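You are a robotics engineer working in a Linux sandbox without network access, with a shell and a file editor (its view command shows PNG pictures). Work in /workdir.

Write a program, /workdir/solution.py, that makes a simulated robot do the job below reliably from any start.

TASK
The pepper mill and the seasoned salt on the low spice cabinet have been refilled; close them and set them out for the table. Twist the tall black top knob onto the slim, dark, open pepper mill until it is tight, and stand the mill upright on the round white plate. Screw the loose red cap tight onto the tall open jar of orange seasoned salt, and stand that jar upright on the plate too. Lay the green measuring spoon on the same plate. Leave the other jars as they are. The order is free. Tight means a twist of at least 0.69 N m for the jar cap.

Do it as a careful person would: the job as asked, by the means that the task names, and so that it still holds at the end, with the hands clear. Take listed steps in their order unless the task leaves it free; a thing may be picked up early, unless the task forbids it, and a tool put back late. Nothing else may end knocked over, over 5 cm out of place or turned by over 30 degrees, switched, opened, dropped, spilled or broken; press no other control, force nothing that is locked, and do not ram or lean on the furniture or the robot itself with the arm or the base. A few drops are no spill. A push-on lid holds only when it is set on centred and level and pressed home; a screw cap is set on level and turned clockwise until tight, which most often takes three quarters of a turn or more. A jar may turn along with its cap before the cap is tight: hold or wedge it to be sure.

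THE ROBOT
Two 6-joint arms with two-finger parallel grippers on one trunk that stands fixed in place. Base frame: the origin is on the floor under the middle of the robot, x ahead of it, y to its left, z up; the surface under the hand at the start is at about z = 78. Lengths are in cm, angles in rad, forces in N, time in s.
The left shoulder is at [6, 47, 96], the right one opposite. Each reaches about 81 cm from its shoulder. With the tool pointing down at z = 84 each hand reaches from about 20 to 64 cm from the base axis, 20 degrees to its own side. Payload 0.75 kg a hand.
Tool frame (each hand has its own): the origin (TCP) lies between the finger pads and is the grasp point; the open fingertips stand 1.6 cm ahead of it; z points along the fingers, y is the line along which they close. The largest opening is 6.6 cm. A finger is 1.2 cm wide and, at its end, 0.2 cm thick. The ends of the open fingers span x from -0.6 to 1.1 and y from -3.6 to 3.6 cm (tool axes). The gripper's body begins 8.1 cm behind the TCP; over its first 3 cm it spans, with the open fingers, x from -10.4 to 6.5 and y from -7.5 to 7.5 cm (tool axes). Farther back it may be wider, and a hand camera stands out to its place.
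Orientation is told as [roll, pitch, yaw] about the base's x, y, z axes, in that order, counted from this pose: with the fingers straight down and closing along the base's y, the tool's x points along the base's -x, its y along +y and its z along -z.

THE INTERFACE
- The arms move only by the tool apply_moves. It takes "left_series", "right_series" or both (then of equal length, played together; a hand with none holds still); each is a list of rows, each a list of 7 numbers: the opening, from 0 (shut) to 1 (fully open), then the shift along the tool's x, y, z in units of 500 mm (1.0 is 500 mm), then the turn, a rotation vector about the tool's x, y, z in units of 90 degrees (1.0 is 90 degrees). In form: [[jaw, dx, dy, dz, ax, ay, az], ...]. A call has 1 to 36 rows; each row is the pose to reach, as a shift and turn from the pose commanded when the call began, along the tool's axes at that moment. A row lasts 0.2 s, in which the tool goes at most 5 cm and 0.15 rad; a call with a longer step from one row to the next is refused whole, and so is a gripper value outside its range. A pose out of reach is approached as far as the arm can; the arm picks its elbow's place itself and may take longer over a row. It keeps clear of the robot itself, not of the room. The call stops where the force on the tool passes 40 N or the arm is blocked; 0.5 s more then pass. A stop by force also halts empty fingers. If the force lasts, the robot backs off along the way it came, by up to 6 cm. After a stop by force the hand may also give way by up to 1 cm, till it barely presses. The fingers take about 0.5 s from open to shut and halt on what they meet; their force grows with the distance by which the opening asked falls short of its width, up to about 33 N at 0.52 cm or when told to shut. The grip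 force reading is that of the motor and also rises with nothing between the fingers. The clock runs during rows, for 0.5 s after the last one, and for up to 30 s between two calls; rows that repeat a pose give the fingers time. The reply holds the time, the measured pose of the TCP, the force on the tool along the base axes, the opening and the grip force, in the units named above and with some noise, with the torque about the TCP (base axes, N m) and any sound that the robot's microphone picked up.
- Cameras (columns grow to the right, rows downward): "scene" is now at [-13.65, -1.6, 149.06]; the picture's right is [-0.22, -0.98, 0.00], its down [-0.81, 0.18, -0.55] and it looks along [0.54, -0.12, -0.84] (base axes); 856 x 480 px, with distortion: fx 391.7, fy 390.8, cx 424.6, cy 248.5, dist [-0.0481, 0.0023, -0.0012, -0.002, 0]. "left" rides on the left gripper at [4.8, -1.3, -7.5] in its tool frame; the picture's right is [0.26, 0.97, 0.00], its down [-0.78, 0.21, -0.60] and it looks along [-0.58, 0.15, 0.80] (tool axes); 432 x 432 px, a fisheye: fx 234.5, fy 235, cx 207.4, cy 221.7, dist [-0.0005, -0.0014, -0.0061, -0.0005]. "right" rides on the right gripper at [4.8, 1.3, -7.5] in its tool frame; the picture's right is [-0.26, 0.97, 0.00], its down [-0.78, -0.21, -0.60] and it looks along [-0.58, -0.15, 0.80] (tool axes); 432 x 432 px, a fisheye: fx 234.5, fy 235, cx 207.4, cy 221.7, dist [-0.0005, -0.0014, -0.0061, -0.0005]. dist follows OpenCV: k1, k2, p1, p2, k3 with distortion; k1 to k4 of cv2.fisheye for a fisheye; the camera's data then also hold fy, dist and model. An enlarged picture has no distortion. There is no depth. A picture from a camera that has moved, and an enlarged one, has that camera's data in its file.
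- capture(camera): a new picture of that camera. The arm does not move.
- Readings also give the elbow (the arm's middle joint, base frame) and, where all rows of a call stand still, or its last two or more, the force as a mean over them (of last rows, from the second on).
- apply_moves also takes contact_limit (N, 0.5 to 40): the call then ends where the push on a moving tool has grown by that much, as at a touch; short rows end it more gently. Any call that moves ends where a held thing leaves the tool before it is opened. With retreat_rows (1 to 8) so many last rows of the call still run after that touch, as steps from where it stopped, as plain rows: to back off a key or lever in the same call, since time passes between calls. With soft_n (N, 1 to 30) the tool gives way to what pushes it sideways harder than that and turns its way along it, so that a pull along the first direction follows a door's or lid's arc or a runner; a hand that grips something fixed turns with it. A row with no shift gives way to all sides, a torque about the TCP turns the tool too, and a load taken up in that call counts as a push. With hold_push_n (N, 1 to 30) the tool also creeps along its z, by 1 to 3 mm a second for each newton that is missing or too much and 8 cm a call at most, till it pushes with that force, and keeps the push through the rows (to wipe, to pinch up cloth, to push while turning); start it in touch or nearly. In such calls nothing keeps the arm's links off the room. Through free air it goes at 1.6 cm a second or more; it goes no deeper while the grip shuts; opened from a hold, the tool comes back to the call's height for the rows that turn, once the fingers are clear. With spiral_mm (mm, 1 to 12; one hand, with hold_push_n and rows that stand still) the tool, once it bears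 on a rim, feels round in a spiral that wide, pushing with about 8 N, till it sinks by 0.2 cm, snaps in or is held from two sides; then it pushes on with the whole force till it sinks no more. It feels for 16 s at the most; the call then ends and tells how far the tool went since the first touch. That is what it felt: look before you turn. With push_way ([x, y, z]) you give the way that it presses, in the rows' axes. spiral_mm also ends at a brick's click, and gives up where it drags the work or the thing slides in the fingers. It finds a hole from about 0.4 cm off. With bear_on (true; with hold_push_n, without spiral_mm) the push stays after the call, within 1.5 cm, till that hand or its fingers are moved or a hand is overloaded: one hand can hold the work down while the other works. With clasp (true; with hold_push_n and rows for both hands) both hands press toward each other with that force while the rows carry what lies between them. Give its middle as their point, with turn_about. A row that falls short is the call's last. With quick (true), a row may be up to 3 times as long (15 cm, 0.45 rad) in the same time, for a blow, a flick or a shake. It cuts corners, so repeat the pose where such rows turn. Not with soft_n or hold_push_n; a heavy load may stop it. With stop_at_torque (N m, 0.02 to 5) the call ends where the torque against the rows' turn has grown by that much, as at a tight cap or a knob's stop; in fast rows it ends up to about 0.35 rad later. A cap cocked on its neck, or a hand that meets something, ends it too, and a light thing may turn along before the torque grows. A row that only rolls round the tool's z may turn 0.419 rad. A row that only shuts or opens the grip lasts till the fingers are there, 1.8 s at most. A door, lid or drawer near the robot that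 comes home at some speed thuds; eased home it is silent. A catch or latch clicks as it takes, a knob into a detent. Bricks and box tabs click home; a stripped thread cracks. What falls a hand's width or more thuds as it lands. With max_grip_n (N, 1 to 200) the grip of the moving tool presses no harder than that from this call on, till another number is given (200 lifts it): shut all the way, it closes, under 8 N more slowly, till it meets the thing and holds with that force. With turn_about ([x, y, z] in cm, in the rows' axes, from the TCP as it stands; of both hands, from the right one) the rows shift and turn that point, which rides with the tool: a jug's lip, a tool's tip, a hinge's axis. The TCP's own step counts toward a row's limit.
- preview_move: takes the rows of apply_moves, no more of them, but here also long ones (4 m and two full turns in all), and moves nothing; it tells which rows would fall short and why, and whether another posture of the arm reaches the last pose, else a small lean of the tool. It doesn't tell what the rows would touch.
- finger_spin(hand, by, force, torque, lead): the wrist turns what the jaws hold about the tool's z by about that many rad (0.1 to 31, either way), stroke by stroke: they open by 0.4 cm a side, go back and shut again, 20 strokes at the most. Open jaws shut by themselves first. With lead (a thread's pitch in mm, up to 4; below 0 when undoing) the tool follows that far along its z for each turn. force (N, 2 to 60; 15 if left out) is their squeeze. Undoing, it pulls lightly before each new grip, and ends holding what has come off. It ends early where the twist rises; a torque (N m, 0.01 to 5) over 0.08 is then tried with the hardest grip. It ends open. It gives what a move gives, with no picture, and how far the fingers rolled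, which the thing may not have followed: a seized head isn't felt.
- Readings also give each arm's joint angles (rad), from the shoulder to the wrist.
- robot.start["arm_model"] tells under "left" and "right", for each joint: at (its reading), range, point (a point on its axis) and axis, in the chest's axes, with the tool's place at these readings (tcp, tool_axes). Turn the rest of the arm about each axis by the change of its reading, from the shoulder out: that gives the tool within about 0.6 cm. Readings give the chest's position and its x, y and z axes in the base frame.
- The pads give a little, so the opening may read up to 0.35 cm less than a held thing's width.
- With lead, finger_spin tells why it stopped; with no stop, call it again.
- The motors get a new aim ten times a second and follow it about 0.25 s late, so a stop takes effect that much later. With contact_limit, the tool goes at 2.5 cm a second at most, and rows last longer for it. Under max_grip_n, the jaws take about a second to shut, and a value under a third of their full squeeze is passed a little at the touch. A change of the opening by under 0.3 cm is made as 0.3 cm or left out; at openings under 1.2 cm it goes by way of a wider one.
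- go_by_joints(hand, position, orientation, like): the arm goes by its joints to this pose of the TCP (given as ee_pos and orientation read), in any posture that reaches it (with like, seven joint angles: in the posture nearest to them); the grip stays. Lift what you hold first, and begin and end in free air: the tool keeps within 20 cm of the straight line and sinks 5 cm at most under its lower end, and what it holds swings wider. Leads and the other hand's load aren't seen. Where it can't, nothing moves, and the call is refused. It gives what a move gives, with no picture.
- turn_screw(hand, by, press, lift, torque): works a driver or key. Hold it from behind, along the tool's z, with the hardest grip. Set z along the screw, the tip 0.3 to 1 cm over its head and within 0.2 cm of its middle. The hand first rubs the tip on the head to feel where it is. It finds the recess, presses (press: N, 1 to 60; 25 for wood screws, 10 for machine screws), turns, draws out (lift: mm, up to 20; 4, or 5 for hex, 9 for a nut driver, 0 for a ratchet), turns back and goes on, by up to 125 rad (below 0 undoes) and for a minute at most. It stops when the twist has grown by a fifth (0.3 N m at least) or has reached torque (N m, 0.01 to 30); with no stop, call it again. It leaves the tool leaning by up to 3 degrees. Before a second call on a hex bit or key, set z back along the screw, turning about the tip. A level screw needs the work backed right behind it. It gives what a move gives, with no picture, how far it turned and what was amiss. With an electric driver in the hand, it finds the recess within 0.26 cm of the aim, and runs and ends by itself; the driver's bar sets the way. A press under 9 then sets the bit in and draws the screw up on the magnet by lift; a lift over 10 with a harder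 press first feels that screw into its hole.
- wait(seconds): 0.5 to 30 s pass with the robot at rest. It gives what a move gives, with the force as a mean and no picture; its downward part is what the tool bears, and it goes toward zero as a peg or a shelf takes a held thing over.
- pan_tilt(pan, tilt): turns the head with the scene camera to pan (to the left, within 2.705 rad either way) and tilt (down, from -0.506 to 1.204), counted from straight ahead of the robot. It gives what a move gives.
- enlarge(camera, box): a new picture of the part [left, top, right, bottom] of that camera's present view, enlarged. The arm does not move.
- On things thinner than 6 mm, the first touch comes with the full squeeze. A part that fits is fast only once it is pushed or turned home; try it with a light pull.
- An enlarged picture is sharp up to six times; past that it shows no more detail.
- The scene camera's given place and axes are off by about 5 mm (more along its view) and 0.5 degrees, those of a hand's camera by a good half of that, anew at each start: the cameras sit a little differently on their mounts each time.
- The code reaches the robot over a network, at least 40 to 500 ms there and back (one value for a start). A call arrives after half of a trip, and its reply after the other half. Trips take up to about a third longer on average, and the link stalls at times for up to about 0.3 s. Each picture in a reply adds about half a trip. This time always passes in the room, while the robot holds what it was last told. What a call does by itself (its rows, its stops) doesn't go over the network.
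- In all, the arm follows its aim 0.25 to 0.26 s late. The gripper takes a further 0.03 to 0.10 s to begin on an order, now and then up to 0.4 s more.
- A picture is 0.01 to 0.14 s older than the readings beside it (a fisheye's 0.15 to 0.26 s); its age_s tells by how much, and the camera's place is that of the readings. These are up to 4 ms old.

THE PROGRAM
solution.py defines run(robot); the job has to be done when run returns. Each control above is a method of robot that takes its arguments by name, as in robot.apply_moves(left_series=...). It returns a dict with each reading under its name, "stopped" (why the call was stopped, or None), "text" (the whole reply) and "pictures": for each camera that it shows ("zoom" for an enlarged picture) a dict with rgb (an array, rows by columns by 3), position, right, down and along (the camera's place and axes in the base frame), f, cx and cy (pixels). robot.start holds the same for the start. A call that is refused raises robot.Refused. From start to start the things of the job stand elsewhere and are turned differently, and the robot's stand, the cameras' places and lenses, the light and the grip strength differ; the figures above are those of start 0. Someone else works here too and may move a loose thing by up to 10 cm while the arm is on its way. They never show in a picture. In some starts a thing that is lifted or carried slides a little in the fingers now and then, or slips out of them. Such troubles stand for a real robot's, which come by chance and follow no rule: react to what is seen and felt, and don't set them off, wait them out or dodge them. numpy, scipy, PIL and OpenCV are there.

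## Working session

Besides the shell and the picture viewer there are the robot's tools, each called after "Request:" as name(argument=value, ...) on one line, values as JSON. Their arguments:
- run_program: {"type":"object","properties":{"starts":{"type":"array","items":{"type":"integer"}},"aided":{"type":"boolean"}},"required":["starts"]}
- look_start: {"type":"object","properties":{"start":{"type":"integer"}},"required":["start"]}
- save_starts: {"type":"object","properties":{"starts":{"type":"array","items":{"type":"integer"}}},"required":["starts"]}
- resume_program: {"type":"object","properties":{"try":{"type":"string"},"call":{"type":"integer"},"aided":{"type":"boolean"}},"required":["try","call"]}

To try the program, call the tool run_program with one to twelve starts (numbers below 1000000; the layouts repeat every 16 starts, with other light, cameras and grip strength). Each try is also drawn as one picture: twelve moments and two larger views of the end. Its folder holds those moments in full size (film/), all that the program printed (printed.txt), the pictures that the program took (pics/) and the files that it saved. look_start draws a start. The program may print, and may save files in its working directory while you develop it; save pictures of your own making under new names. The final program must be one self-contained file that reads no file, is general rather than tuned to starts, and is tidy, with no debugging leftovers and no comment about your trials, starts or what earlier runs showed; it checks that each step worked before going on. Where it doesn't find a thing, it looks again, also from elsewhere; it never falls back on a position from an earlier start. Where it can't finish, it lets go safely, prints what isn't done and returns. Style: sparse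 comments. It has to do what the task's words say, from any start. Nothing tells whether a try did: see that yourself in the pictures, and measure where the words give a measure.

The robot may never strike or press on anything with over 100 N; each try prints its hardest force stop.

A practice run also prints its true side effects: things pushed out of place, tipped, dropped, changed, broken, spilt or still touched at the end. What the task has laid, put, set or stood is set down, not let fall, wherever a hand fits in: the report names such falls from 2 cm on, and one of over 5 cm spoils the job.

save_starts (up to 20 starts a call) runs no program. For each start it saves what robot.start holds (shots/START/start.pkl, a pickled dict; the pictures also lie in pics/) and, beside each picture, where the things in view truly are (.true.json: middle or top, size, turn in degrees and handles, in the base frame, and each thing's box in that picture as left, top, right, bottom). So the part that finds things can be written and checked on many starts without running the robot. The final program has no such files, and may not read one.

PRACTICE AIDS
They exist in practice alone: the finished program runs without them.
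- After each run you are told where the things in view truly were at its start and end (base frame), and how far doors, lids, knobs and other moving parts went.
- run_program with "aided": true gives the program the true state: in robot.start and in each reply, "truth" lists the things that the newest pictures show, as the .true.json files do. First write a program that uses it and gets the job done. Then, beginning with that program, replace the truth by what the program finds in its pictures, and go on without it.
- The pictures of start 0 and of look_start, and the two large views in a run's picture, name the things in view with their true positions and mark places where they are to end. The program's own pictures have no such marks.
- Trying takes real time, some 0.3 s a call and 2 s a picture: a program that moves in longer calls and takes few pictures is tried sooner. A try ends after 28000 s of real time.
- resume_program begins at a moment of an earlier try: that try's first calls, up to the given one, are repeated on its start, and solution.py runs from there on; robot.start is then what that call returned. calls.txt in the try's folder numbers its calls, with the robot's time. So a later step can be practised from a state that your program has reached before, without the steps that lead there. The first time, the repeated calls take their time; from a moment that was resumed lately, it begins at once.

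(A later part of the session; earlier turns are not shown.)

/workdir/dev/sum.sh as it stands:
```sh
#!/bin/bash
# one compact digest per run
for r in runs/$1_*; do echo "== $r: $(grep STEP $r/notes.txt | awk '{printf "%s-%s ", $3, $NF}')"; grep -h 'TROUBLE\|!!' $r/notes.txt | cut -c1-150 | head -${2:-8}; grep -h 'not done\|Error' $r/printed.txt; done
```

Request:
run_program(starts=[32,33,34,35,36,37,38,39,40,41,42,47], aided=true)

```text
start 32: the program ran to its end; ended at 908 s after 421 calls; force stops 0; side effects: seasoned salt tipped; dinner plate was pushed out of place; picture: runs/022_start32/film.png
truly, at the start (base frame, cm): peppercorns jar middle [32.3, 0.2, 84.2], turned -82.0 degrees; dinner plate middle [51.0, 0.0, 79.2], turned -90.0 degrees; seasoned salt jar middle [31.8, 8.7, 86.4], turned 114.0 degrees; teaspoon measure middle [26.4, -23.1, 78.4], turned -17.0 degrees; jar cap middle [45.0, -22.0, 93.5], turned -72.0 degrees; spray cap middle [27.0, -34.0, 97.0], turned -75.0 degrees; meat tenderizer jar middle [45.0, -22.0, 86.1], turned -72.0 degrees; jar cap middle [28.0, 17.0, 79.1], turned -90.0 degrees; jar cap middle [53.0, -25.4, 94.5], turned -72.0 degrees; jar cap middle [43.0, -36.8, 97.0], turned -72.0 degrees; jar cap middle [27.0, 2.0, 79.8], turned -90.0 degrees; cooking spray can middle [27.0, -34.0, 88.0], turned -75.0 degrees; ranch mix box middle [62.1, -18.3, 103.3], turned -90.0 degrees; garlic powder jar middle [63.7, -13.7, 105.6], turned -57.0 degrees; minced onion jar middle [53.0, -25.4, 86.6], turned -72.0 degrees; jar cap middle [63.7, -13.7, 110.3], turned -57.0 degrees
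truly, at the end (base frame, cm): peppercorns jar middle [54.1, -6.8, 84.8], turned -112.0 degrees; dinner plate middle [58.7, -4.7, 79.2], turned -110.0 degrees; seasoned salt jar middle [59.1, -4.2, 81.8], turned -1.0 degrees; teaspoon measure middle [56.3, -5.0, 79.2], turned 95.0 degrees; spray cap middle [27.0, -34.0, 97.0], turned -75.0 degrees; jar cap middle [30.0, -38.9, 89.5], turned -72.0 degrees; cooking spray can middle [27.0, -34.0, 88.0], turned -75.0 degrees; jar cap middle [43.0, -36.8, 97.0], turned -72.0 degrees; jar cap middle [33.0, -43.0, 85.7], turned -72.0 degrees; popcorn salt jar middle [30.0, -38.9, 84.1], turned -72.0 degrees; jar cap middle [45.0, -22.0, 93.5], turned -72.0 degrees; steak seasoning jar middle [43.0, -36.8, 87.9], turned -72.0 degrees; white pepper jar middle [33.0, -43.0, 82.1], turned -72.0 degrees; jar cap middle [53.0, -40.9, 96.5], turned -72.0 degrees; jar cap middle [53.0, -25.4, 94.5], turned -72.0 degrees; meat tenderizer jar middle [45.0, -22.0, 86.1], turned -72.0 degrees
forced drop red cap 9.0
the red cap slipped out of the left hand
the plate has moved
no way to go on
no way to go on
no way to go on
not done: stand the salt jar on the plate

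start 33: the program ran to its end; ended at 1371 s after 659 calls; force stops 0; side effects: seasoned salt tipped; seasoned salt is still touched; seasoned salt was dropped, not set down; picture: runs/022_start33/film.png
truly, at the start (base frame, cm): peppercorns jar middle [32.7, -7.7, 84.2], turned -25.0 degrees; dinner plate middle [51.0, -5.0, 79.2], turned -90.0 degrees; seasoned salt jar middle [29.0, 4.6, 86.4], turned -95.0 degrees; teaspoon measure middle [26.0, -23.1, 78.4], turned -66.0 degrees; jar cap middle [45.0, -27.0, 93.5], turned -72.0 degrees; spray cap middle [27.0, -39.0, 97.0], turned -75.0 degrees; meat tenderizer jar middle [45.0, -27.0, 86.1], turned -72.0 degrees; jar cap middle [53.0, -30.4, 94.5], turned -72.0 degrees; jar cap middle [27.0, -3.0, 79.8], turned -90.0 degrees; jar cap middle [43.0, -41.8, 97.0], turned -72.0 degrees; jar cap middle [28.0, 12.0, 79.1], turned -90.0 degrees; cooking spray can middle [27.0, -39.0, 88.0], turned -75.0 degrees; ranch mix box middle [62.1, -23.3, 103.3], turned -90.0 degrees; garlic powder jar middle [63.7, -18.7, 105.6], turned -57.0 degrees; jar cap middle [63.7, -18.7, 110.3], turned -57.0 degrees; minced onion jar middle [53.0, -30.4, 86.6], turned -72.0 degrees
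truly, at the end (base frame, cm): peppercorns jar middle [54.5, -8.7, 84.8], turned -136.0 degrees; dinner plate middle [51.0, -5.0, 79.2], turned -90.0 degrees; seasoned salt jar middle [19.2, -33.4, 90.6], turned -140.0 degrees; teaspoon measure middle [50.9, -6.3, 79.0], turned -138.0 degrees; spray cap middle [28.7, -39.9, 97.1], turned -76.0 degrees; jar cap middle [24.3, -36.6, 95.2], turned -138.0 degrees; jar cap middle [30.6, -44.5, 89.5], turned -78.0 degrees; cooking spray can middle [28.5, -39.7, 88.1], turned -76.0 degrees; jar cap middle [43.0, -41.8, 97.0], turned -72.0 degrees; jar cap middle [45.0, -27.0, 93.5], turned -72.0 degrees; popcorn salt jar middle [30.5, -44.4, 84.2], turned -78.0 degrees; steak seasoning jar middle [43.0, -41.8, 87.9], turned -72.0 degrees; jar cap middle [53.0, -30.4, 94.5], turned -72.0 degrees; meat tenderizer jar middle [45.0, -27.0, 86.1], turned -72.0 degrees; jar cap middle [53.0, -45.9, 96.5], turned -72.0 degrees; minced onion jar middle [53.0, -30.4, 86.6], turned -72.0 degrees
truly, parts that move: wide spice cabinet drawer slides from 0 (shut) to 300 (open) mm: 0 at the start, 0 to 0 on the way, 0 at the end
forced drop salt jar 12.0
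the salt jar slipped out of the right hand
no way to go on
no way to go on
no way to go on
not done: stand the salt jar on the plate

start 34: the program ran to its end; ended at 8020 s after 2905 calls; force stops 0; side effects: seasoned salt tipped; seasoned salt jar was let fall 4 cm into its place; picture: runs/022_start34/film.png
truly, at the start (base frame, cm): peppercorns jar middle [28.2, 1.2, 84.2], turned 153.0 degrees; dinner plate middle [51.0, 5.0, 79.2], turned -90.0 degrees; seasoned salt jar middle [29.4, 14.3, 86.4], turned 171.0 degrees; teaspoon measure middle [34.5, -17.1, 78.4], turned 166.0 degrees; spray cap middle [27.0, -29.0, 97.0], turned -75.0 degrees; jar cap middle [45.0, -17.0, 93.5], turned -72.0 degrees; meat tenderizer jar middle [45.0, -17.0, 86.1], turned -72.0 degrees; cooking spray can middle [27.0, -29.0, 88.0], turned -75.0 degrees; jar cap middle [28.0, 22.0, 79.1], turned -90.0 degrees; jar cap middle [27.0, 7.0, 79.8], turned -90.0 degrees; jar cap middle [43.0, -31.8, 97.0], turned -72.0 degrees; jar cap middle [30.0, -33.9, 89.5], turned -72.0 degrees; jar cap middle [53.0, -20.4, 94.5], turned -72.0 degrees; celery salt jar middle [63.7, 10.0, 106.0], turned -45.0 degrees; jar cap middle [63.7, 10.0, 111.1], turned -45.0 degrees; onion salt jar middle [63.7, 15.1, 120.5], turned -52.0 degrees
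truly, at the end (base frame, cm): peppercorns jar middle [54.4, 1.5, 84.8], turned -151.0 degrees; dinner plate middle [51.0, 5.0, 79.2], turned -90.0 degrees; seasoned salt jar middle [40.4, 13.5, 83.3], turned -150.0 degrees; teaspoon measure middle [49.8, 2.6, 79.0], turned -132.0 degrees; spray cap middle [27.0, -29.0, 97.0], turned -75.0 degrees; jar cap middle [30.0, -33.9, 89.5], turned -72.0 degrees; cooking spray can middle [27.0, -29.0, 88.0], turned -75.0 degrees; jar cap middle [43.0, -31.8, 97.0], turned -72.0 degrees; jar cap middle [33.0, -38.0, 85.7], turned -72.0 degrees; popcorn salt jar middle [30.0, -33.9, 84.1], turned -72.0 degrees; white pepper jar middle [33.0, -38.0, 82.1], turned -72.0 degrees; steak seasoning jar middle [43.0, -31.8, 87.9], turned -72.0 degrees; jar cap middle [45.0, -17.0, 93.5], turned -72.0 degrees; jar cap middle [53.0, -35.9, 96.5], turned -72.0 degrees; jar cap middle [53.0, -20.4, 94.5], turned -72.0 degrees; meat tenderizer jar middle [45.0, -17.0, 86.1], turned -72.0 degrees
truly, parts that move: wide spice cabinet drawer slides from 0 (shut) to 300 (open) mm: 0 at the start, 0 to 0 on the way, 0 at the end
forced drop salt jar 12.0
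the salt jar slipped out of the left hand
not done: put the top on the salt jar
not done: tighten the top of the salt jar
not done: stand the salt jar on the plate

start 35: the program ran to its end; ended at 693 s after 408 calls; force stops 0; side effects: seasoned salt tipped; picture: runs/022_start35/film.png
truly, at the start (base frame, cm): peppercorns jar middle [30.9, -11.2, 84.2], turned 136.0 degrees; dinner plate middle [51.0, -5.0, 79.2], turned -90.0 degrees; seasoned salt jar middle [39.5, 16.6, 86.4], turned 4.0 degrees; teaspoon measure middle [30.2, -29.3, 78.4], turned 177.0 degrees; jar cap middle [45.0, -27.0, 93.5], turned -72.0 degrees; spray cap middle [27.0, -39.0, 97.0], turned -75.0 degrees; jar cap middle [28.0, 12.0, 79.1], turned -90.0 degrees; meat tenderizer jar middle [45.0, -27.0, 86.1], turned -72.0 degrees; jar cap middle [53.0, -30.4, 94.5], turned -72.0 degrees; jar cap middle [27.0, -3.0, 79.8], turned -90.0 degrees; jar cap middle [43.0, -41.8, 97.0], turned -72.0 degrees; ranch mix box middle [62.1, -23.3, 103.3], turned -90.0 degrees; garlic powder jar middle [63.7, -18.7, 105.6], turned -57.0 degrees; cooking spray can middle [27.0, -39.0, 88.0], turned -75.0 degrees; jar cap middle [63.7, -18.7, 110.3], turned -57.0 degrees; minced onion jar middle [53.0, -30.4, 86.6], turned -72.0 degrees
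truly, at the end (base frame, cm): peppercorns jar middle [54.0, -8.5, 84.8], turned 47.0 degrees; dinner plate middle [51.0, -5.0, 79.2], turned -90.0 degrees; seasoned salt jar middle [45.6, -2.3, 82.3], turned 83.0 degrees; teaspoon measure middle [51.7, -7.1, 79.0], turned 35.0 degrees; spray cap middle [27.0, -39.0, 97.0], turned -75.0 degrees; jar cap middle [30.0, -43.9, 89.5], turned -72.0 degrees; cooking spray can middle [27.0, -39.0, 88.0], turned -75.0 degrees; jar cap middle [43.0, -41.8, 97.0], turned -72.0 degrees; jar cap middle [45.0, -27.0, 93.5], turned -72.0 degrees; popcorn salt jar middle [30.0, -43.9, 84.1], turned -72.0 degrees; jar cap middle [33.0, -48.0, 85.7], turned -72.0 degrees; steak seasoning jar middle [43.0, -41.8, 87.9], turned -72.0 degrees; jar cap middle [53.0, -30.4, 94.5], turned -72.0 degrees; meat tenderizer jar middle [45.0, -27.0, 86.1], turned -72.0 degrees; jar cap middle [53.0, -45.9, 96.5], turned -72.0 degrees; minced onion jar middle [53.0, -30.4, 86.6], turned -72.0 degrees
forced drop salt jar 12.0
the salt jar slipped out of the right hand
no way to go on
no way to go on
no way to go on
not done: stand the salt jar on the plate

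start 36: the program ran to its end; ended at 1054 s after 462 calls; force stops 0; side effects: seasoned salt tipped; seasoned salt is still touched; seasoned salt/cap is still touched; picture: runs/022_start36/film.png
truly, at the start (base frame, cm): peppercorns jar middle [25.9, -10.2, 84.2], turned 71.0 degrees; dinner plate middle [51.0, -5.0, 79.2], turned -90.0 degrees; seasoned salt jar middle [40.2, 13.9, 86.4], turned 32.0 degrees; teaspoon measure middle [24.6, -24.9, 78.4], turned 100.0 degrees; jar cap middle [45.0, -27.0, 93.5], turned -72.0 degrees; spray cap middle [27.0, -39.0, 97.0], turned -75.0 degrees; meat tenderizer jar middle [45.0, -27.0, 86.1], turned -72.0 degrees; jar cap middle [28.0, 12.0, 79.1], turned -90.0 degrees; jar cap middle [27.0, -3.0, 79.8], turned -90.0 degrees; jar cap middle [53.0, -30.4, 94.5], turned -72.0 degrees; jar cap middle [43.0, -41.8, 97.0], turned -72.0 degrees; cooking spray can middle [27.0, -39.0, 88.0], turned -75.0 degrees; jar cap middle [30.0, -43.9, 89.5], turned -72.0 degrees; ranch mix box middle [62.1, -23.3, 103.3], turned -90.0 degrees; minced onion jar middle [53.0, -30.4, 86.6], turned -72.0 degrees; garlic powder jar middle [63.7, -18.7, 105.6], turned -57.0 degrees
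truly, at the end (base frame, cm): peppercorns jar middle [52.3, -9.8, 84.8], turned 13.0 degrees; dinner plate middle [51.0, -5.0, 79.2], turned -90.0 degrees; seasoned salt jar middle [12.7, 34.0, 108.6], turned 66.0 degrees; teaspoon measure middle [50.8, -6.3, 79.0], turned -137.0 degrees; jar cap middle [17.4, 34.1, 114.7], turned 108.0 degrees; spray cap middle [27.0, -39.0, 97.0], turned -75.0 degrees; jar cap middle [30.0, -43.9, 89.5], turned -72.0 degrees; cooking spray can middle [27.0, -39.0, 88.0], turned -75.0 degrees; jar cap middle [43.0, -41.8, 97.0], turned -72.0 degrees; jar cap middle [45.0, -27.0, 93.5], turned -72.0 degrees; popcorn salt jar middle [30.0, -43.9, 84.1], turned -72.0 degrees; jar cap middle [33.0, -48.0, 85.7], turned -72.0 degrees; steak seasoning jar middle [43.0, -41.8, 87.9], turned -72.0 degrees; white pepper jar middle [33.0, -48.0, 82.1], turned -72.0 degrees; jar cap middle [53.0, -30.4, 94.5], turned -72.0 degrees; meat tenderizer jar middle [45.0, -27.0, 86.1], turned -72.0 degrees
truly, parts that move: wide spice cabinet drawer slides from 0 (shut) to 300 (open) mm: 0 at the start, 0 to 0 on the way, 0 at the end
forced drop salt jar 12.0
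the salt jar slipped out of the left hand
no way to go on
no way to go on
no way to go on
not done: stand the salt jar on the plate

start 37: the program ran to its end; ended at 1538 s after 526 calls; force stops 0; side effects: seasoned salt tipped; seasoned salt was dropped, not set down; picture: runs/022_start37/film.png
truly, at the start (base frame, cm): peppercorns jar middle [33.5, -7.6, 84.2], turned 78.0 degrees; dinner plate middle [56.0, 0.0, 79.2], turned -90.0 degrees; seasoned salt jar middle [43.9, 20.8, 86.4], turned 95.0 degrees; teaspoon measure middle [40.0, -21.8, 78.4], turned -71.0 degrees; jar cap middle [50.0, -22.0, 93.5], turned -72.0 degrees; spray cap middle [32.0, -34.0, 97.0], turned -75.0 degrees; meat tenderizer jar middle [50.0, -22.0, 86.1], turned -72.0 degrees; cooking spray can middle [32.0, -34.0, 88.0], turned -75.0 degrees; jar cap middle [32.0, 2.0, 79.8], turned -90.0 degrees; jar cap middle [48.0, -36.8, 97.0], turned -72.0 degrees; jar cap middle [58.0, -25.4, 94.5], turned -72.0 degrees; jar cap middle [35.0, -38.9, 89.5], turned -72.0 degrees; jar cap middle [33.0, 17.0, 79.1], turned -90.0 degrees; steak seasoning jar middle [48.0, -36.8, 87.9], turned -72.0 degrees; minced onion jar middle [58.0, -25.4, 86.6], turned -72.0 degrees; popcorn salt jar middle [35.0, -38.9, 84.1], turned -72.0 degrees
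truly, at the end (base frame, cm): peppercorns jar middle [59.4, -3.9, 84.8], turned 81.0 degrees; dinner plate middle [56.0, 0.0, 79.2], turned -90.0 degrees; seasoned salt jar middle [47.6, 75.3, 2.8], turned 78.0 degrees; teaspoon measure middle [56.1, -1.1, 79.0], turned 43.0 degrees; spray cap middle [32.0, -34.0, 97.0], turned -75.0 degrees; jar cap middle [35.0, -38.9, 89.5], turned -72.0 degrees; cooking spray can middle [32.0, -34.0, 88.0], turned -75.0 degrees; jar cap middle [48.0, -36.8, 97.0], turned -72.0 degrees; popcorn salt jar middle [35.0, -38.9, 84.1], turned -72.0 degrees; jar cap middle [38.0, -43.0, 85.7], turned -72.0 degrees; white pepper jar middle [38.0, -43.0, 82.1], turned -72.0 degrees; jar cap middle [50.0, -22.0, 93.5], turned -72.0 degrees; steak seasoning jar middle [48.0, -36.8, 87.9], turned -72.0 degrees; jar cap middle [58.0, -40.9, 96.5], turned -72.0 degrees; meat tenderizer jar middle [50.0, -22.0, 86.1], turned -72.0 degrees; jar cap middle [58.0, -25.4, 94.5], turned -72.0 degrees
truly, parts that move: wide spice cabinet drawer slides from 0 (shut) to 300 (open) mm: 0 at the start, 0 to 0 on the way, 0 at the end
forced drop salt jar 3.0
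the salt jar slipped out of the left hand
the pepper mill has moved
no way to go on
no way to go on
no way to go on
not done: put the top on the salt jar
not done: tighten the top of the salt jar
not done: stand the salt jar on the plate

start 38: the program ran to its end; ended at 822 s after 463 calls; force stops 0; side effects: none; picture: runs/022_start38/film.png
truly, at the start (base frame, cm): peppercorns jar middle [28.8, -7.5, 84.2], turned 154.0 degrees; dinner plate middle [50.9, 11.8, 79.2], turned 5.0 degrees; seasoned salt jar middle [28.3, 8.9, 86.4], turned 127.0 degrees; teaspoon measure middle [38.1, -19.4, 78.4], turned -99.0 degrees; jar cap middle [45.0, -22.0, 93.5], turned -72.0 degrees; spray cap middle [27.0, -34.0, 97.0], turned -75.0 degrees; jar cap middle [28.0, 17.0, 79.1], turned -90.0 degrees; jar cap middle [27.0, 2.0, 79.8], turned -90.0 degrees; meat tenderizer jar middle [45.0, -22.0, 86.1], turned -72.0 degrees; jar cap middle [53.0, -25.4, 94.5], turned -72.0 degrees; cooking spray can middle [27.0, -34.0, 88.0], turned -75.0 degrees; jar cap middle [43.0, -36.8, 97.0], turned -72.0 degrees; celery salt jar middle [63.7, 5.0, 106.0], turned -45.0 degrees; jar cap middle [63.7, 5.0, 111.1], turned -45.0 degrees; onion salt jar middle [63.7, 10.1, 120.5], turned -52.0 degrees; ranch mix box middle [62.1, -18.4, 103.3], turned -90.0 degrees
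truly, at the end (base frame, cm): peppercorns jar middle [53.6, 7.3, 84.8], turned 168.0 degrees; dinner plate middle [50.9, 11.8, 79.2], turned 5.0 degrees; seasoned salt jar middle [48.9, 15.3, 87.0], turned 153.0 degrees; teaspoon measure middle [50.7, 10.7, 79.0], turned 29.0 degrees; spray cap middle [27.0, -34.0, 97.0], turned -75.0 degrees; jar cap middle [30.0, -38.9, 89.5], turned -72.0 degrees; cooking spray can middle [27.0, -34.0, 88.0], turned -75.0 degrees; jar cap middle [43.0, -36.8, 97.0], turned -72.0 degrees; jar cap middle [33.0, -43.0, 85.7], turned -72.0 degrees; popcorn salt jar middle [30.0, -38.9, 84.1], turned -72.0 degrees; jar cap middle [45.0, -22.0, 93.5], turned -72.0 degrees; steak seasoning jar middle [43.0, -36.8, 87.9], turned -72.0 degrees; white pepper jar middle [33.0, -43.0, 82.1], turned -72.0 degrees; jar cap middle [53.0, -40.9, 96.5], turned -72.0 degrees; jar cap middle [48.9, 15.3, 94.6], turned -46.0 degrees; jar cap middle [53.0, -25.4, 94.5], turned -72.0 degrees
truly, parts that move: wide spice cabinet drawer slides from 0 (shut) to 300 (open) mm: 0 at the start, 0 to 0 on the way, 0 at the end
forced drop red cap 9.0
the red cap slipped out of the left hand
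no free way for the right hand

start 39: the program ran to its end; ended at 920 s after 512 calls; force stops 0; side effects: teaspoon tipped; teaspoon was dropped, not set down; picture: runs/022_start39/film.png
truly, at the start (base frame, cm): peppercorns jar middle [32.8, -12.0, 84.2], turned 169.0 degrees; dinner plate middle [52.7, 2.6, 79.2], turned 87.0 degrees; seasoned salt jar middle [32.2, 3.6, 86.4], turned 72.0 degrees; teaspoon measure middle [28.5, -28.2, 78.4], turned -151.0 degrees; jar cap middle [28.0, 12.0, 79.1], turned -90.0 degrees; jar cap middle [27.0, -3.0, 79.8], turned -90.0 degrees; spray cap middle [27.0, -39.0, 97.0], turned -75.0 degrees; jar cap middle [45.0, -27.0, 93.5], turned -72.0 degrees; meat tenderizer jar middle [45.0, -27.0, 86.1], turned -72.0 degrees; cooking spray can middle [27.0, -39.0, 88.0], turned -75.0 degrees; jar cap middle [43.0, -41.8, 97.0], turned -72.0 degrees; jar cap middle [53.0, -30.4, 94.5], turned -72.0 degrees; celery salt jar middle [63.7, 0.0, 106.0], turned -45.0 degrees; jar cap middle [63.7, 0.0, 111.1], turned -45.0 degrees; jar cap middle [30.0, -43.9, 89.5], turned -72.0 degrees; bay leaves jar middle [63.7, -5.6, 106.0], turned -48.0 degrees
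truly, at the end (base frame, cm): peppercorns jar middle [32.0, 18.6, 84.2], turned 150.0 degrees; dinner plate middle [52.7, 2.6, 79.2], turned 87.0 degrees; seasoned salt jar middle [32.1, 3.9, 86.4], turned 72.0 degrees; teaspoon measure middle [36.4, -23.0, 78.7], turned -5.0 degrees; spray cap middle [27.0, -39.0, 97.0], turned -75.0 degrees; jar cap middle [30.0, -43.9, 89.5], turned -72.0 degrees; cooking spray can middle [27.0, -39.0, 88.0], turned -75.0 degrees; jar cap middle [43.0, -41.8, 97.0], turned -72.0 degrees; jar cap middle [32.0, 18.6, 89.2], turned 102.0 degrees; jar cap middle [45.0, -27.0, 93.5], turned -72.0 degrees; popcorn salt jar middle [30.0, -43.9, 84.1], turned -72.0 degrees; jar cap middle [33.0, -48.0, 85.7], turned -72.0 degrees; steak seasoning jar middle [43.0, -41.8, 87.9], turned -72.0 degrees; jar cap middle [32.1, 3.9, 94.0], turned -91.0 degrees; jar cap middle [53.0, -30.4, 94.5], turned -72.0 degrees; meat tenderizer jar middle [45.0, -27.0, 86.1], turned -72.0 degrees
forced drop spoon 14.0
the spoon slipped out of the right hand
the spoon wasn't caught
the spoon wasn't caught
the spoon wasn't caught
the spoon wasn't caught
the spoon wasn't caught
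the spoon wasn't caught
the spoon wasn't caught
the spoon wasn't caught
the spoon wasn't caught
the spoon wasn't caught
the spoon wasn't caught
the spoon wasn't caught
the spoon wasn't caught
the spoon wasn't caught
not done: lay the spoon on the plate
not done: tighten the top of the pepper mill
not done: stand the pepper mill on the plate
not done: stand the salt jar on the plate

start 40: the program ran to its end; ended at 759 s after 411 calls; force stops 0; side effects: none; picture: runs/022_start40/film.png
truly, at the start (base frame, cm): peppercorns jar middle [33.6, -8.6, 84.2], turned -87.0 degrees; dinner plate middle [51.0, 0.0, 79.2], turned -90.0 degrees; seasoned salt jar middle [34.0, 10.0, 86.4], turned -90.0 degrees; teaspoon measure middle [27.8, -22.8, 78.4], turned 15.0 degrees; jar cap middle [45.0, -22.0, 93.5], turned -72.0 degrees; spray cap middle [27.0, -34.0, 97.0], turned -75.0 degrees; meat tenderizer jar middle [45.0, -22.0, 86.1], turned -72.0 degrees; jar cap middle [53.0, -25.4, 94.5], turned -72.0 degrees; jar cap middle [43.0, -36.8, 97.0], turned -72.0 degrees; jar cap middle [28.0, 17.0, 79.1], turned -90.0 degrees; cooking spray can middle [27.0, -34.0, 88.0], turned -75.0 degrees; jar cap middle [27.0, 2.0, 79.8], turned -90.0 degrees; jar cap middle [30.0, -38.9, 89.5], turned -72.0 degrees; ranch mix box middle [62.1, -18.3, 103.3], turned -90.0 degrees; minced onion jar middle [53.0, -25.4, 86.6], turned -72.0 degrees; steak seasoning jar middle [43.0, -36.8, 87.9], turned -72.0 degrees
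truly, at the end (base frame, cm): peppercorns jar middle [52.7, -4.8, 84.8], turned -114.0 degrees; dinner plate middle [51.0, 0.0, 79.2], turned -90.0 degrees; seasoned salt jar middle [48.1, 3.0, 87.0], turned -119.0 degrees; teaspoon measure middle [51.2, -1.2, 79.0], turned -134.0 degrees; spray cap middle [27.0, -34.0, 97.0], turned -75.0 degrees; jar cap middle [30.0, -38.9, 89.5], turned -72.0 degrees; cooking spray can middle [27.0, -34.0, 88.0], turned -75.0 degrees; jar cap middle [43.0, -36.8, 97.0], turned -72.0 degrees; jar cap middle [33.0, -43.0, 85.7], turned -72.0 degrees; popcorn salt jar middle [30.0, -38.9, 84.1], turned -72.0 degrees; jar cap middle [45.0, -22.0, 93.5], turned -72.0 degrees; steak seasoning jar middle [43.0, -36.8, 87.9], turned -72.0 degrees; white pepper jar middle [33.0, -43.0, 82.1], turned -72.0 degrees; jar cap middle [53.0, -40.9, 96.5], turned -72.0 degrees; jar cap middle [53.0, -25.4, 94.5], turned -72.0 degrees; meat tenderizer jar middle [45.0, -22.0, 86.1], turned -72.0 degrees
forced drop knob 3.0
the knob slipped out of the right hand

start 41: the program ran to its end; ended at 6285 s after 2692 calls; force stops 0; side effects: seasoned salt is still touched; seasoned salt was dropped, not set down; seasoned salt jar was let fall 16 cm into its place; picture: runs/022_start41/film.png
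truly, at the start (base frame, cm): peppercorns jar middle [33.6, -12.0, 84.2], turned 63.0 degrees; dinner plate middle [51.0, -5.0, 79.2], turned -90.0 degrees; seasoned salt jar middle [29.2, 4.3, 86.4], turned -29.0 degrees; teaspoon measure middle [25.8, -12.7, 78.4], turned -70.0 degrees; jar cap middle [45.0, -27.0, 93.5], turned -72.0 degrees; spray cap middle [27.0, -39.0, 97.0], turned -75.0 degrees; meat tenderizer jar middle [45.0, -27.0, 86.1], turned -72.0 degrees; jar cap middle [53.0, -30.4, 94.5], turned -72.0 degrees; jar cap middle [27.0, -3.0, 79.8], turned -90.0 degrees; jar cap middle [43.0, -41.8, 97.0], turned -72.0 degrees; jar cap middle [28.0, 12.0, 79.1], turned -90.0 degrees; cooking spray can middle [27.0, -39.0, 88.0], turned -75.0 degrees; ranch mix box middle [62.1, -23.3, 103.3], turned -90.0 degrees; garlic powder jar middle [63.7, -18.7, 105.6], turned -57.0 degrees; minced onion jar middle [53.0, -30.4, 86.6], turned -72.0 degrees; jar cap middle [63.7, -18.7, 110.3], turned -57.0 degrees
truly, at the end (base frame, cm): peppercorns jar middle [55.5, -7.8, 84.8], turned 67.0 degrees; dinner plate middle [51.0, -5.0, 79.2], turned -90.0 degrees; seasoned salt jar middle [11.7, 33.8, 91.7], turned 27.0 degrees; teaspoon measure middle [50.0, -7.8, 79.4], turned 54.0 degrees; spray cap middle [27.0, -39.0, 97.0], turned -75.0 degrees; jar cap middle [30.0, -43.9, 89.5], turned -72.0 degrees; cooking spray can middle [27.0, -39.0, 88.0], turned -75.0 degrees; jar cap middle [43.0, -41.8, 97.0], turned -72.0 degrees; jar cap middle [45.0, -27.0, 93.5], turned -72.0 degrees; popcorn salt jar middle [30.0, -43.9, 84.1], turned -72.0 degrees; steak seasoning jar middle [43.0, -41.8, 87.9], turned -72.0 degrees; meat tenderizer jar middle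 [45.0, -27.0, 86.1], turned -72.0 degrees; jar cap middle [53.0, -30.4, 94.5], turned -72.0 degrees; jar cap middle [53.0, -45.9, 96.5], turned -72.0 degrees; minced onion jar middle [53.0, -30.4, 86.6], turned -72.0 degrees; parmesan jar middle [53.0, -45.9, 87.6], turned -72.0 degrees
truly, parts that move: wide spice cabinet drawer slides from 0 (shut) to 300 (open) mm: 0 at the start, 0 to 0 on the way, 0 at the end
the salt jar has moved
forced drop salt jar 3.0
the salt jar slipped out of the left hand
not done: put the top on the salt jar
not done: tighten the top of the salt jar
not done: stand the salt jar on the plate

start 42: the program ran to its end; ended at 641 s after 391 calls; force stops 0; side effects: none; picture: runs/022_start42/film.png
truly, at the start (base frame, cm): peppercorns jar middle [27.2, -6.5, 84.2], turned -29.0 degrees; dinner plate middle [51.0, 0.0, 79.2], turned -90.0 degrees; seasoned salt jar middle [38.9, 18.1, 86.4], turned -93.0 degrees; teaspoon measure middle [32.5, -18.7, 78.4], turned -102.0 degrees; jar cap middle [28.0, 17.0, 79.1], turned -90.0 degrees; jar cap middle [45.0, -22.0, 93.5], turned -72.0 degrees; spray cap middle [27.0, -34.0, 97.0], turned -75.0 degrees; jar cap middle [27.0, 2.0, 79.8], turned -90.0 degrees; meat tenderizer jar middle [45.0, -22.0, 86.1], turned -72.0 degrees; jar cap middle [53.0, -25.4, 94.5], turned -72.0 degrees; celery salt jar middle [63.7, 5.0, 106.0], turned -45.0 degrees; jar cap middle [63.7, 5.0, 111.1], turned -45.0 degrees; cooking spray can middle [27.0, -34.0, 88.0], turned -75.0 degrees; jar cap middle [43.0, -36.8, 97.0], turned -72.0 degrees; onion salt jar middle [63.7, 10.1, 120.5], turned -52.0 degrees; bay leaves jar middle [63.7, -0.6, 106.0], turned -48.0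 degrees
truly, at the end (base frame, cm): peppercorns jar middle [54.3, -3.3, 84.8], turned 15.0 degrees; dinner plate middle [51.0, 0.0, 79.2], turned -90.0 degrees; seasoned salt jar middle [48.0, 2.8, 87.0], turned -92.0 degrees; teaspoon measure middle [50.8, -1.2, 79.0], turned 46.0 degrees; spray cap middle [27.0, -34.0, 97.0], turned -75.0 degrees; jar cap middle [30.0, -38.9, 89.5], turned -72.0 degrees; cooking spray can middle [27.0, -34.0, 88.0], turned -75.0 degrees; jar cap middle [43.0, -36.8, 97.0], turned -72.0 degrees; jar cap middle [33.0, -43.0, 85.7], turned -72.0 degrees; popcorn salt jar middle [30.0, -38.9, 84.1], turned -72.0 degrees; jar cap middle [45.0, -22.0, 93.5], turned -72.0 degrees; steak seasoning jar middle [43.0, -36.8, 87.9], turned -72.0 degrees; white pepper jar middle [33.0, -43.0, 82.1], turned -72.0 degrees; jar cap middle [53.0, -40.9, 96.5], turned -72.0 degrees; jar cap middle [53.0, -25.4, 94.5], turned -72.0 degrees; meat tenderizer jar middle [45.0, -22.0, 86.1], turned -72.0 degrees
truly, parts that move: wide spice cabinet drawer slides from 0 (shut) to 300 (open) mm: 0 at the start, 0 to 0 on the way, 0 at the end
forced drop knob 3.0
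the knob slipped out of the right hand

start 47: the program ran to its end; ended at 2530 s after 1079 calls; force stops 0; side effects: seasoned salt tipped; seasoned salt was dropped, not set down; picture: runs/022_start47/film.png
truly, at the start (base frame, cm): peppercorns jar middle [38.6, 7.6, 84.2], turned -20.0 degrees; dinner plate middle [56.0, 0.0, 79.2], turned -90.0 degrees; seasoned salt jar middle [31.8, 8.2, 86.4], turned 98.0 degrees; teaspoon measure middle [31.7, -20.8, 78.4], turned -99.0 degrees; spray cap middle [32.0, -34.0, 97.0], turned -75.0 degrees; jar cap middle [32.0, 2.0, 79.8], turned -90.0 degrees; jar cap middle [50.0, -22.0, 93.5], turned -72.0 degrees; jar cap middle [33.0, 17.0, 79.1], turned -90.0 degrees; cooking spray can middle [32.0, -34.0, 88.0], turned -75.0 degrees; meat tenderizer jar middle [50.0, -22.0, 86.1], turned -72.0 degrees; jar cap middle [35.0, -38.9, 89.5], turned -72.0 degrees; jar cap middle [48.0, -36.8, 97.0], turned -72.0 degrees; jar cap middle [58.0, -25.4, 94.5], turned -72.0 degrees; popcorn salt jar middle [35.0, -38.9, 84.1], turned -72.0 degrees; steak seasoning jar middle [48.0, -36.8, 87.9], turned -72.0 degrees; minced onion jar middle [58.0, -25.4, 86.6], turned -72.0 degrees
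truly, at the end (base frame, cm): peppercorns jar middle [59.4, -4.0, 84.8], turned -20.0 degrees; dinner plate middle [56.0, 0.0, 79.2], turned -90.0 degrees; teaspoon measure middle [54.4, -2.6, 79.4], turned 43.0 degrees; spray cap middle [32.0, -34.0, 97.0], turned -75.0 degrees; jar cap middle [35.0, -38.9, 89.5], turned -72.0 degrees; cooking spray can middle [32.0, -34.0, 88.0], turned -75.0 degrees; jar cap middle [48.0, -36.8, 97.0], turned -72.0 degrees; popcorn salt jar middle [35.0, -38.9, 84.1], turned -72.0 degrees; jar cap middle [38.0, -43.0, 85.7], turned -72.0 degrees; white pepper jar middle [38.0, -43.0, 82.1], turned -72.0 degrees; jar cap middle [50.0, -22.0, 93.5], turned -72.0 degrees; steak seasoning jar middle [48.0, -36.8, 87.9], turned -72.0 degrees; jar cap middle [58.0, -40.9, 96.5], turned -72.0 degrees; meat tenderizer jar middle [50.0, -22.0, 86.1], turned -72.0 degrees; jar cap middle [58.0, -25.4, 94.5], turned -72.0 degrees
truly, parts that move: wide spice cabinet drawer slides from 0 (shut) to 300 (open) mm: 0 at the start, 0 to 0 on the way, 0 at the end
forced drop salt jar 3.0
the salt jar slipped out of the left hand
the knob isn't where it was
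the knob isn't where it was
the knob isn't where it was
the knob has moved
no way to go on
no way to go on
not done: stand the salt jar on the plate
```

```bash
cd /workdir; dev/sum.sh 022 6 | cut -c1-260; grep -v '^    ' runs/022_start32/notes.txt | sed -n '/FORCED/,$p' | cut -c1-230 | head -70
```

```text
== runs/022_start32: close-jar close-jar move-mill close-mill tighten-mill tighten-jar move-spoon lay-spoon stand-mill stand-jar 
TROUBLE 183.3 the red cap slipped out of the left hand
TROUBLE 879.5 the plate has moved
  !! 882.9 apply_moves heard: thud
TROUBLE 905.0 no way to go on
TROUBLE 905.0 no way to go on
TROUBLE 905.0 no way to go on
not done: stand the salt jar on the plate
== runs/022_start33: lay-spoon move-jar close-jar tighten-jar stand-jar move-mill close-mill tighten-mill stand-mill 
TROUBLE 456.1 the salt jar slipped out of the right hand
  !! 568.2 apply_moves heard: thud
TROUBLE 1192.1 no way to go on
TROUBLE 1281.4 no way to go on
TROUBLE 1370.8 no way to go on
not done: stand the salt jar on the plate
== runs/022_start34: lay-spoon move-jar close-mill tighten-mill stand-mill move-cap move-cap move-cap move-cap move-cap move-cap move-cap move-cap move-cap move-cap move-cap move-cap move-cap move-cap move-cap move-cap move-cap move-cap move-cap move-cap move-
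TROUBLE 258.1 the salt jar slipped out of the left hand
not done: put the top on the salt jar
not done: tighten the top of the salt jar
not done: stand the salt jar on the plate
== runs/022_start35: close-jar close-mill tighten-mill tighten-jar move-spoon lay-spoon stand-mill stand-jar 
TROUBLE 675.5 the salt jar slipped out of the right hand
TROUBLE 691.4 no way to go on
TROUBLE 691.4 no way to go on
TROUBLE 691.4 no way to go on
not done: stand the salt jar on the plate
== runs/022_start36: lay-spoon close-jar close-mill tighten-mill stand-mill tighten-jar stand-jar 
TROUBLE 665.8 the salt jar slipped out of the left hand
TROUBLE 798.6 no way to go on
TROUBLE 930.8 no way to go on
TROUBLE 1053.9 no way to go on
not done: stand the salt jar on the plate
== runs/022_start37: close-jar close-mill tighten-mill move-jar move-spoon lay-spoon stand-mill 
TROUBLE 356.0 the salt jar slipped out of the left hand
TROUBLE 568.3 the pepper mill has moved
  !! 1193.2 apply_moves heard: thud, thud, thud, thud
TROUBLE 1336.5 no way to go on
TROUBLE 1438.2 no way to go on
TROUBLE 1538.5 no way to go on
not done: put the top on the salt jar
not done: tighten the top of the salt jar
not done: stand the salt jar on the plate
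== runs/022_start38: move-jar close-jar close-jar close-mill tighten-mill tighten-jar move-spoon lay-spoon stand-mill stand-jar 
TROUBLE 215.8 the red cap slipped out of the left hand
TROUBLE 645.6 no free way for the right hand
== runs/022_start39: close-jar close-mill tighten-jar move-spoon lay-spoon move-mill lay-spoon move-spoon move-spoon move-spoon move-spoon move-spoon move-spoon move-spoon move-spoon move-spoon move-spoon move-spoon move-spoon move-spoon 
TROUBLE 493.6 the spoon slipped out of the right hand
TROUBLE 575.3 the spoon wasn't caught
TROUBLE 606.4 the spoon wasn't caught
TROUBLE 631.0 the spoon wasn't caught
TROUBLE 654.4 the spoon wasn't caught
TROUBLE 676.9 the spoon wasn't caught
not done: lay the spoon on the plate
not done: tighten the top of the pepper mill
not done: stand the pepper mill on the plate
not done: stand the salt jar on the plate
== runs/022_start40: close-jar close-mill close-mill tighten-jar move-spoon lay-spoon stand-jar tighten-mill stand-mill 
TROUBLE 226.6 the knob slipped out of the right hand
== runs/022_start41: lay-spoon close-mill move-jar tighten-mill stand-mill move-cap move-cap move-cap move-cap move-cap move-cap move-cap move-cap move-cap move-cap move-cap move-cap move-cap move-cap move-cap move-cap move-cap move-cap move-cap move-cap move-
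TROUBLE 166.2 the salt jar has moved
TROUBLE 303.1 the salt jar slipped out of the left hand
not done: put the top on the salt jar
not done: tighten the top of the salt jar
not done: stand the salt jar on the plate
== runs/022_start42: lay-spoon close-jar close-mill close-mill tighten-mill stand-mill tighten-jar stand-jar 
TROUBLE 248.2 the knob slipped out of the right hand
== runs/022_start47: lay-spoon close-jar tighten-jar stand-jar close-mill close-mill close-mill move-mill move-mill move-mill move-mill move-mill move-mill move-mill close-mill tighten-mill stand-mill 
TROUBLE 354.6 the salt jar slipped out of the left hand
TROUBLE 541.4 the knob isn't where it was
TROUBLE 676.4 the knob isn't where it was
TROUBLE 823.2 the knob isn't where it was
  !! 956.0 apply_moves heard: thud, thud, thud
  !! 960.0 apply_moves heard: thud, thud
not done: stand the salt jar on the plate
FORCED DROP red cap [22.84 17.01 89.91] red cap [25.1, 16.5, 79.1] yaw -75 tilt 0
TROUBLE 183.3 the red cap slipped out of the left hand
  search red cap [25.01 16.74 78.  ] [-0.  0.  1.] 0.75 0.80 30 True
STEP 190.8 close salt jar
grasp red cap left pitch 90 miss [0.08 0.03 0.02] width 4.91 red cap [25.1, 16.4, 79.2] yaw -75 tilt 0
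  grip red cap [-0.07  0.01  2.02] change [0.   0.   0.01] turn [ 0. -0.  0.] 0.80 30
  rings [ 0.05 -0.04 16.8 ] 0.73
  top [-0.21 -0.04 15.19] 0.82 28
make way ('pepper mill', 'right', array([ 32., -14.,  78.])) 50.4 from 84.0
STEP 270.7 move pepper mill
grasp pepper mill right pitch 60 miss [-0.27  0.02 -0.1 ] width 3.54 pepper mill [32.2, 0.3, 84.2] yaw -82 tilt 0
  grip pepper mill [ 3.36 -0.11  6.51] change [ 0.12 -0.11  0.09] turn [ 0. -0. -0.] 0.67 83
put pepper mill [ 32. -14.  78.] miss [ 0.18  0.14 -0.  ] pepper mill [31.8, -14.3, 84.2] yaw -53 tilt 0
  -> pepper mill [31.8, -14.3, 84.2] yaw -53 tilt 0
STEP 344.1 close pepper mill
grasp knob right pitch 90 miss [ 0.03  0.   -0.05] width 3.18 knob [27.1, 1.9, 79.8] yaw -90 tilt 0
  grip knob [-0.14 -0.06  3.15] change [-0.12 -0.06  0.2 ] turn [-0. -0.  0.] 0.76 29
  rings [0.03 0.05 8.77] 1.01
  top [-0.25 -0.05  9.45] 0.56 36
STEP 422.6 tighten pepper mill
  refit pepper mill [ 32.12 -14.05  78.  ] moved [ 0.18 -0.2   0.  ] 0.64 48
grasp pepper mill left pitch 10 miss [ 0.03 -0.08  0.18] width 3.49 pepper mill [31.7, -14.2, 84.2] yaw -52 tilt 0
  top [ 0.12 -0.06  9.48] 0.68 36
stroke 3.18 32.6 idle 0.04 knob [31.8, -14.4, 89.2] yaw 105 tilt 1 | pepper mill [31.7, -14.4, 84.2] yaw -51 tilt 1
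  -> True 286 [0.17 0.2  0.26 0.3  0.33 0.35 0.33 0.68 0.62 0.63 0.31 0.34] knob [31.4, -13.9, 88.9] yaw -179 tilt 0 | pepper mill [31.4, -13.9, 84.2] yaw -65 tilt 0
  refit pepper mill [ 31.77 -13.57  78.  ] moved [-0.25  0.33  0.  ] 0.80 50
STEP 556.6 tighten salt jar
grasp salt jar right pitch 10 miss [-0.06 -0.02  0.08] width 5.44 salt jar [31.7, 8.6, 86.4] yaw 115 tilt 0
  top [ 0.05 -0.07 15.12] 0.83 30
stroke 4.83 32.8 idle 0.04 red cap [31.8, 8.7, 94.3] yaw 121 tilt 1 | salt jar [31.8, 8.7, 86.4] yaw 115 tilt 1
  -> True 265 [0.09 0.1  0.08 0.08 0.05 0.08 0.45 0.57 0.71 0.82 0.92 1.06] red cap [31.9, 8.7, 94.0] yaw -139 tilt 0 | salt jar [31.9, 8.7, 86.4] yaw 112 tilt 0
make way ('spoon', 'right', array([35., -5., 78.])) 16.1 from 42.0
STEP 678.8 move spoon
grasp spoon right pitch 90 miss [-0.02 -0.    0.01] width 1.04 spoon [26.8, -22.5, 78.4] yaw -58 tilt 10
  grip spoon [-0.91  0.09  1.63] change [-0.29  0.09 -0.28] turn [ 0. -0.  0.] 0.69 50
put spoon [35. -5. 78.] miss [0.03 0.05 0.27] spoon [34.7, -5.3, 78.4] yaw 117 tilt 6
  -> spoon [34.7, -5.3, 78.4] yaw 118 tilt 6
STEP 741.0 lay spoon
grasp spoon left pitch 75 miss [ 0.14 -0.18  0.1 ] width 1.06 spoon [34.7, -5.4, 78.4] yaw 118 tilt 6
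  grip spoon [-0.23 -0.06  2.02] change [-0.22 -0.06 -0.26] turn [-0. -0. -0.] 0.78 54
put spoon [49.91  0.76 78.57] miss [ 0.18 -0.16  0.34] spoon [49.9, 0.1, 79.0] yaw 133 tilt 6
  -> spoon [50.0, 0.1, 79.0] yaw 134 tilt 6
  refit spoon [50.34  0.57 78.62] moved [ 0.44 -0.19  0.05] 0.79 48
STEP 790.4 stand pepper mill
grasp pepper mill right pitch 60 miss [0.11 0.24 0.06] width 3.5 pepper mill [31.6, -13.9, 84.2] yaw -65 tilt 0
  grip pepper mill [4.37 0.01 7.45] change [ 0.64 -0.02  1.13] turn [ 0. -0. -0.] 0.77 97
put pepper mill [47.51 -2.98 78.57] miss [0.13 0.1  0.04] pepper mill [47.5, -3.4, 84.8] yaw -92 tilt 0
  -> pepper mill [47.5, -3.4, 84.8] yaw -92 tilt 0
  refit pepper mill [47.8  -2.83 78.57] moved [ 0.29  0.15 -0.  ] 0.76 50
STEP 842.0 stand salt jar
grasp salt jar left pitch 15 miss [ 0.01 -0.04  0.05] width 5.47 salt jar [31.9, 8.7, 86.4] yaw 112 tilt 0
  grip salt jar [14.92 -0.06  0.35] change [ 4.26 -0.04 -3.08] turn [ 0.   17.25 -0.  ] 0.68 64
  refit plate [51.53  0.98 78.  ] moved [0.35 0.38 0.  ] 0.10 46
  search plate [58.88 -3.99 78.  ] [-0.  0.  1.] 0.56 0.63 46 True
TROUBLE 879.5 the plate has moved
  !! 882.9 apply_moves heard: thud
  refit salt jar [51.25  5.87 80.73] moved [-0.02 -0.16 -0.  ] 0.02 50
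  search salt jar [55.03  1.62 78.57] [ 0. -0.  1.] 0.24 0.23 47 True
  refit pepper mill [47.81 -2.55 78.57] moved [ 0.01  0.27 -0.  ] 0.07 50
  search pepper mill [54.51 -6.23 78.56] [-0.01  0.01  1.  ] 0.73 0.85 50 True
  refit spoon [50.3   0.6  78.67] moved [0. 0. 0.] 0.00 48
  search spoon [57.64 -3.99 78.57] [ 0. -0.  1.] 0.46 0.56 31 True
  refit salt jar [51.28  6.03 80.73] moved [0. 0. 0.] 0.00 100
  search salt jar [56.44  1.3  78.57] [-0.    0.01  1.  ] 0.17 0.13 100 False
  search salt jar [59.48  4.89 81.59] [ 0.02 -1.   -0.01] 0.67 0.73 73 False
  search salt jar [60.25  8.78 81.24] [-0.03 -1.   -0.  ] 0.42 0.63 60 True
make way None inf from 14.0
TROUBLE 905.0 no way to go on
make way None inf from 14.0
TROUBLE 905.0 no way to go on
```

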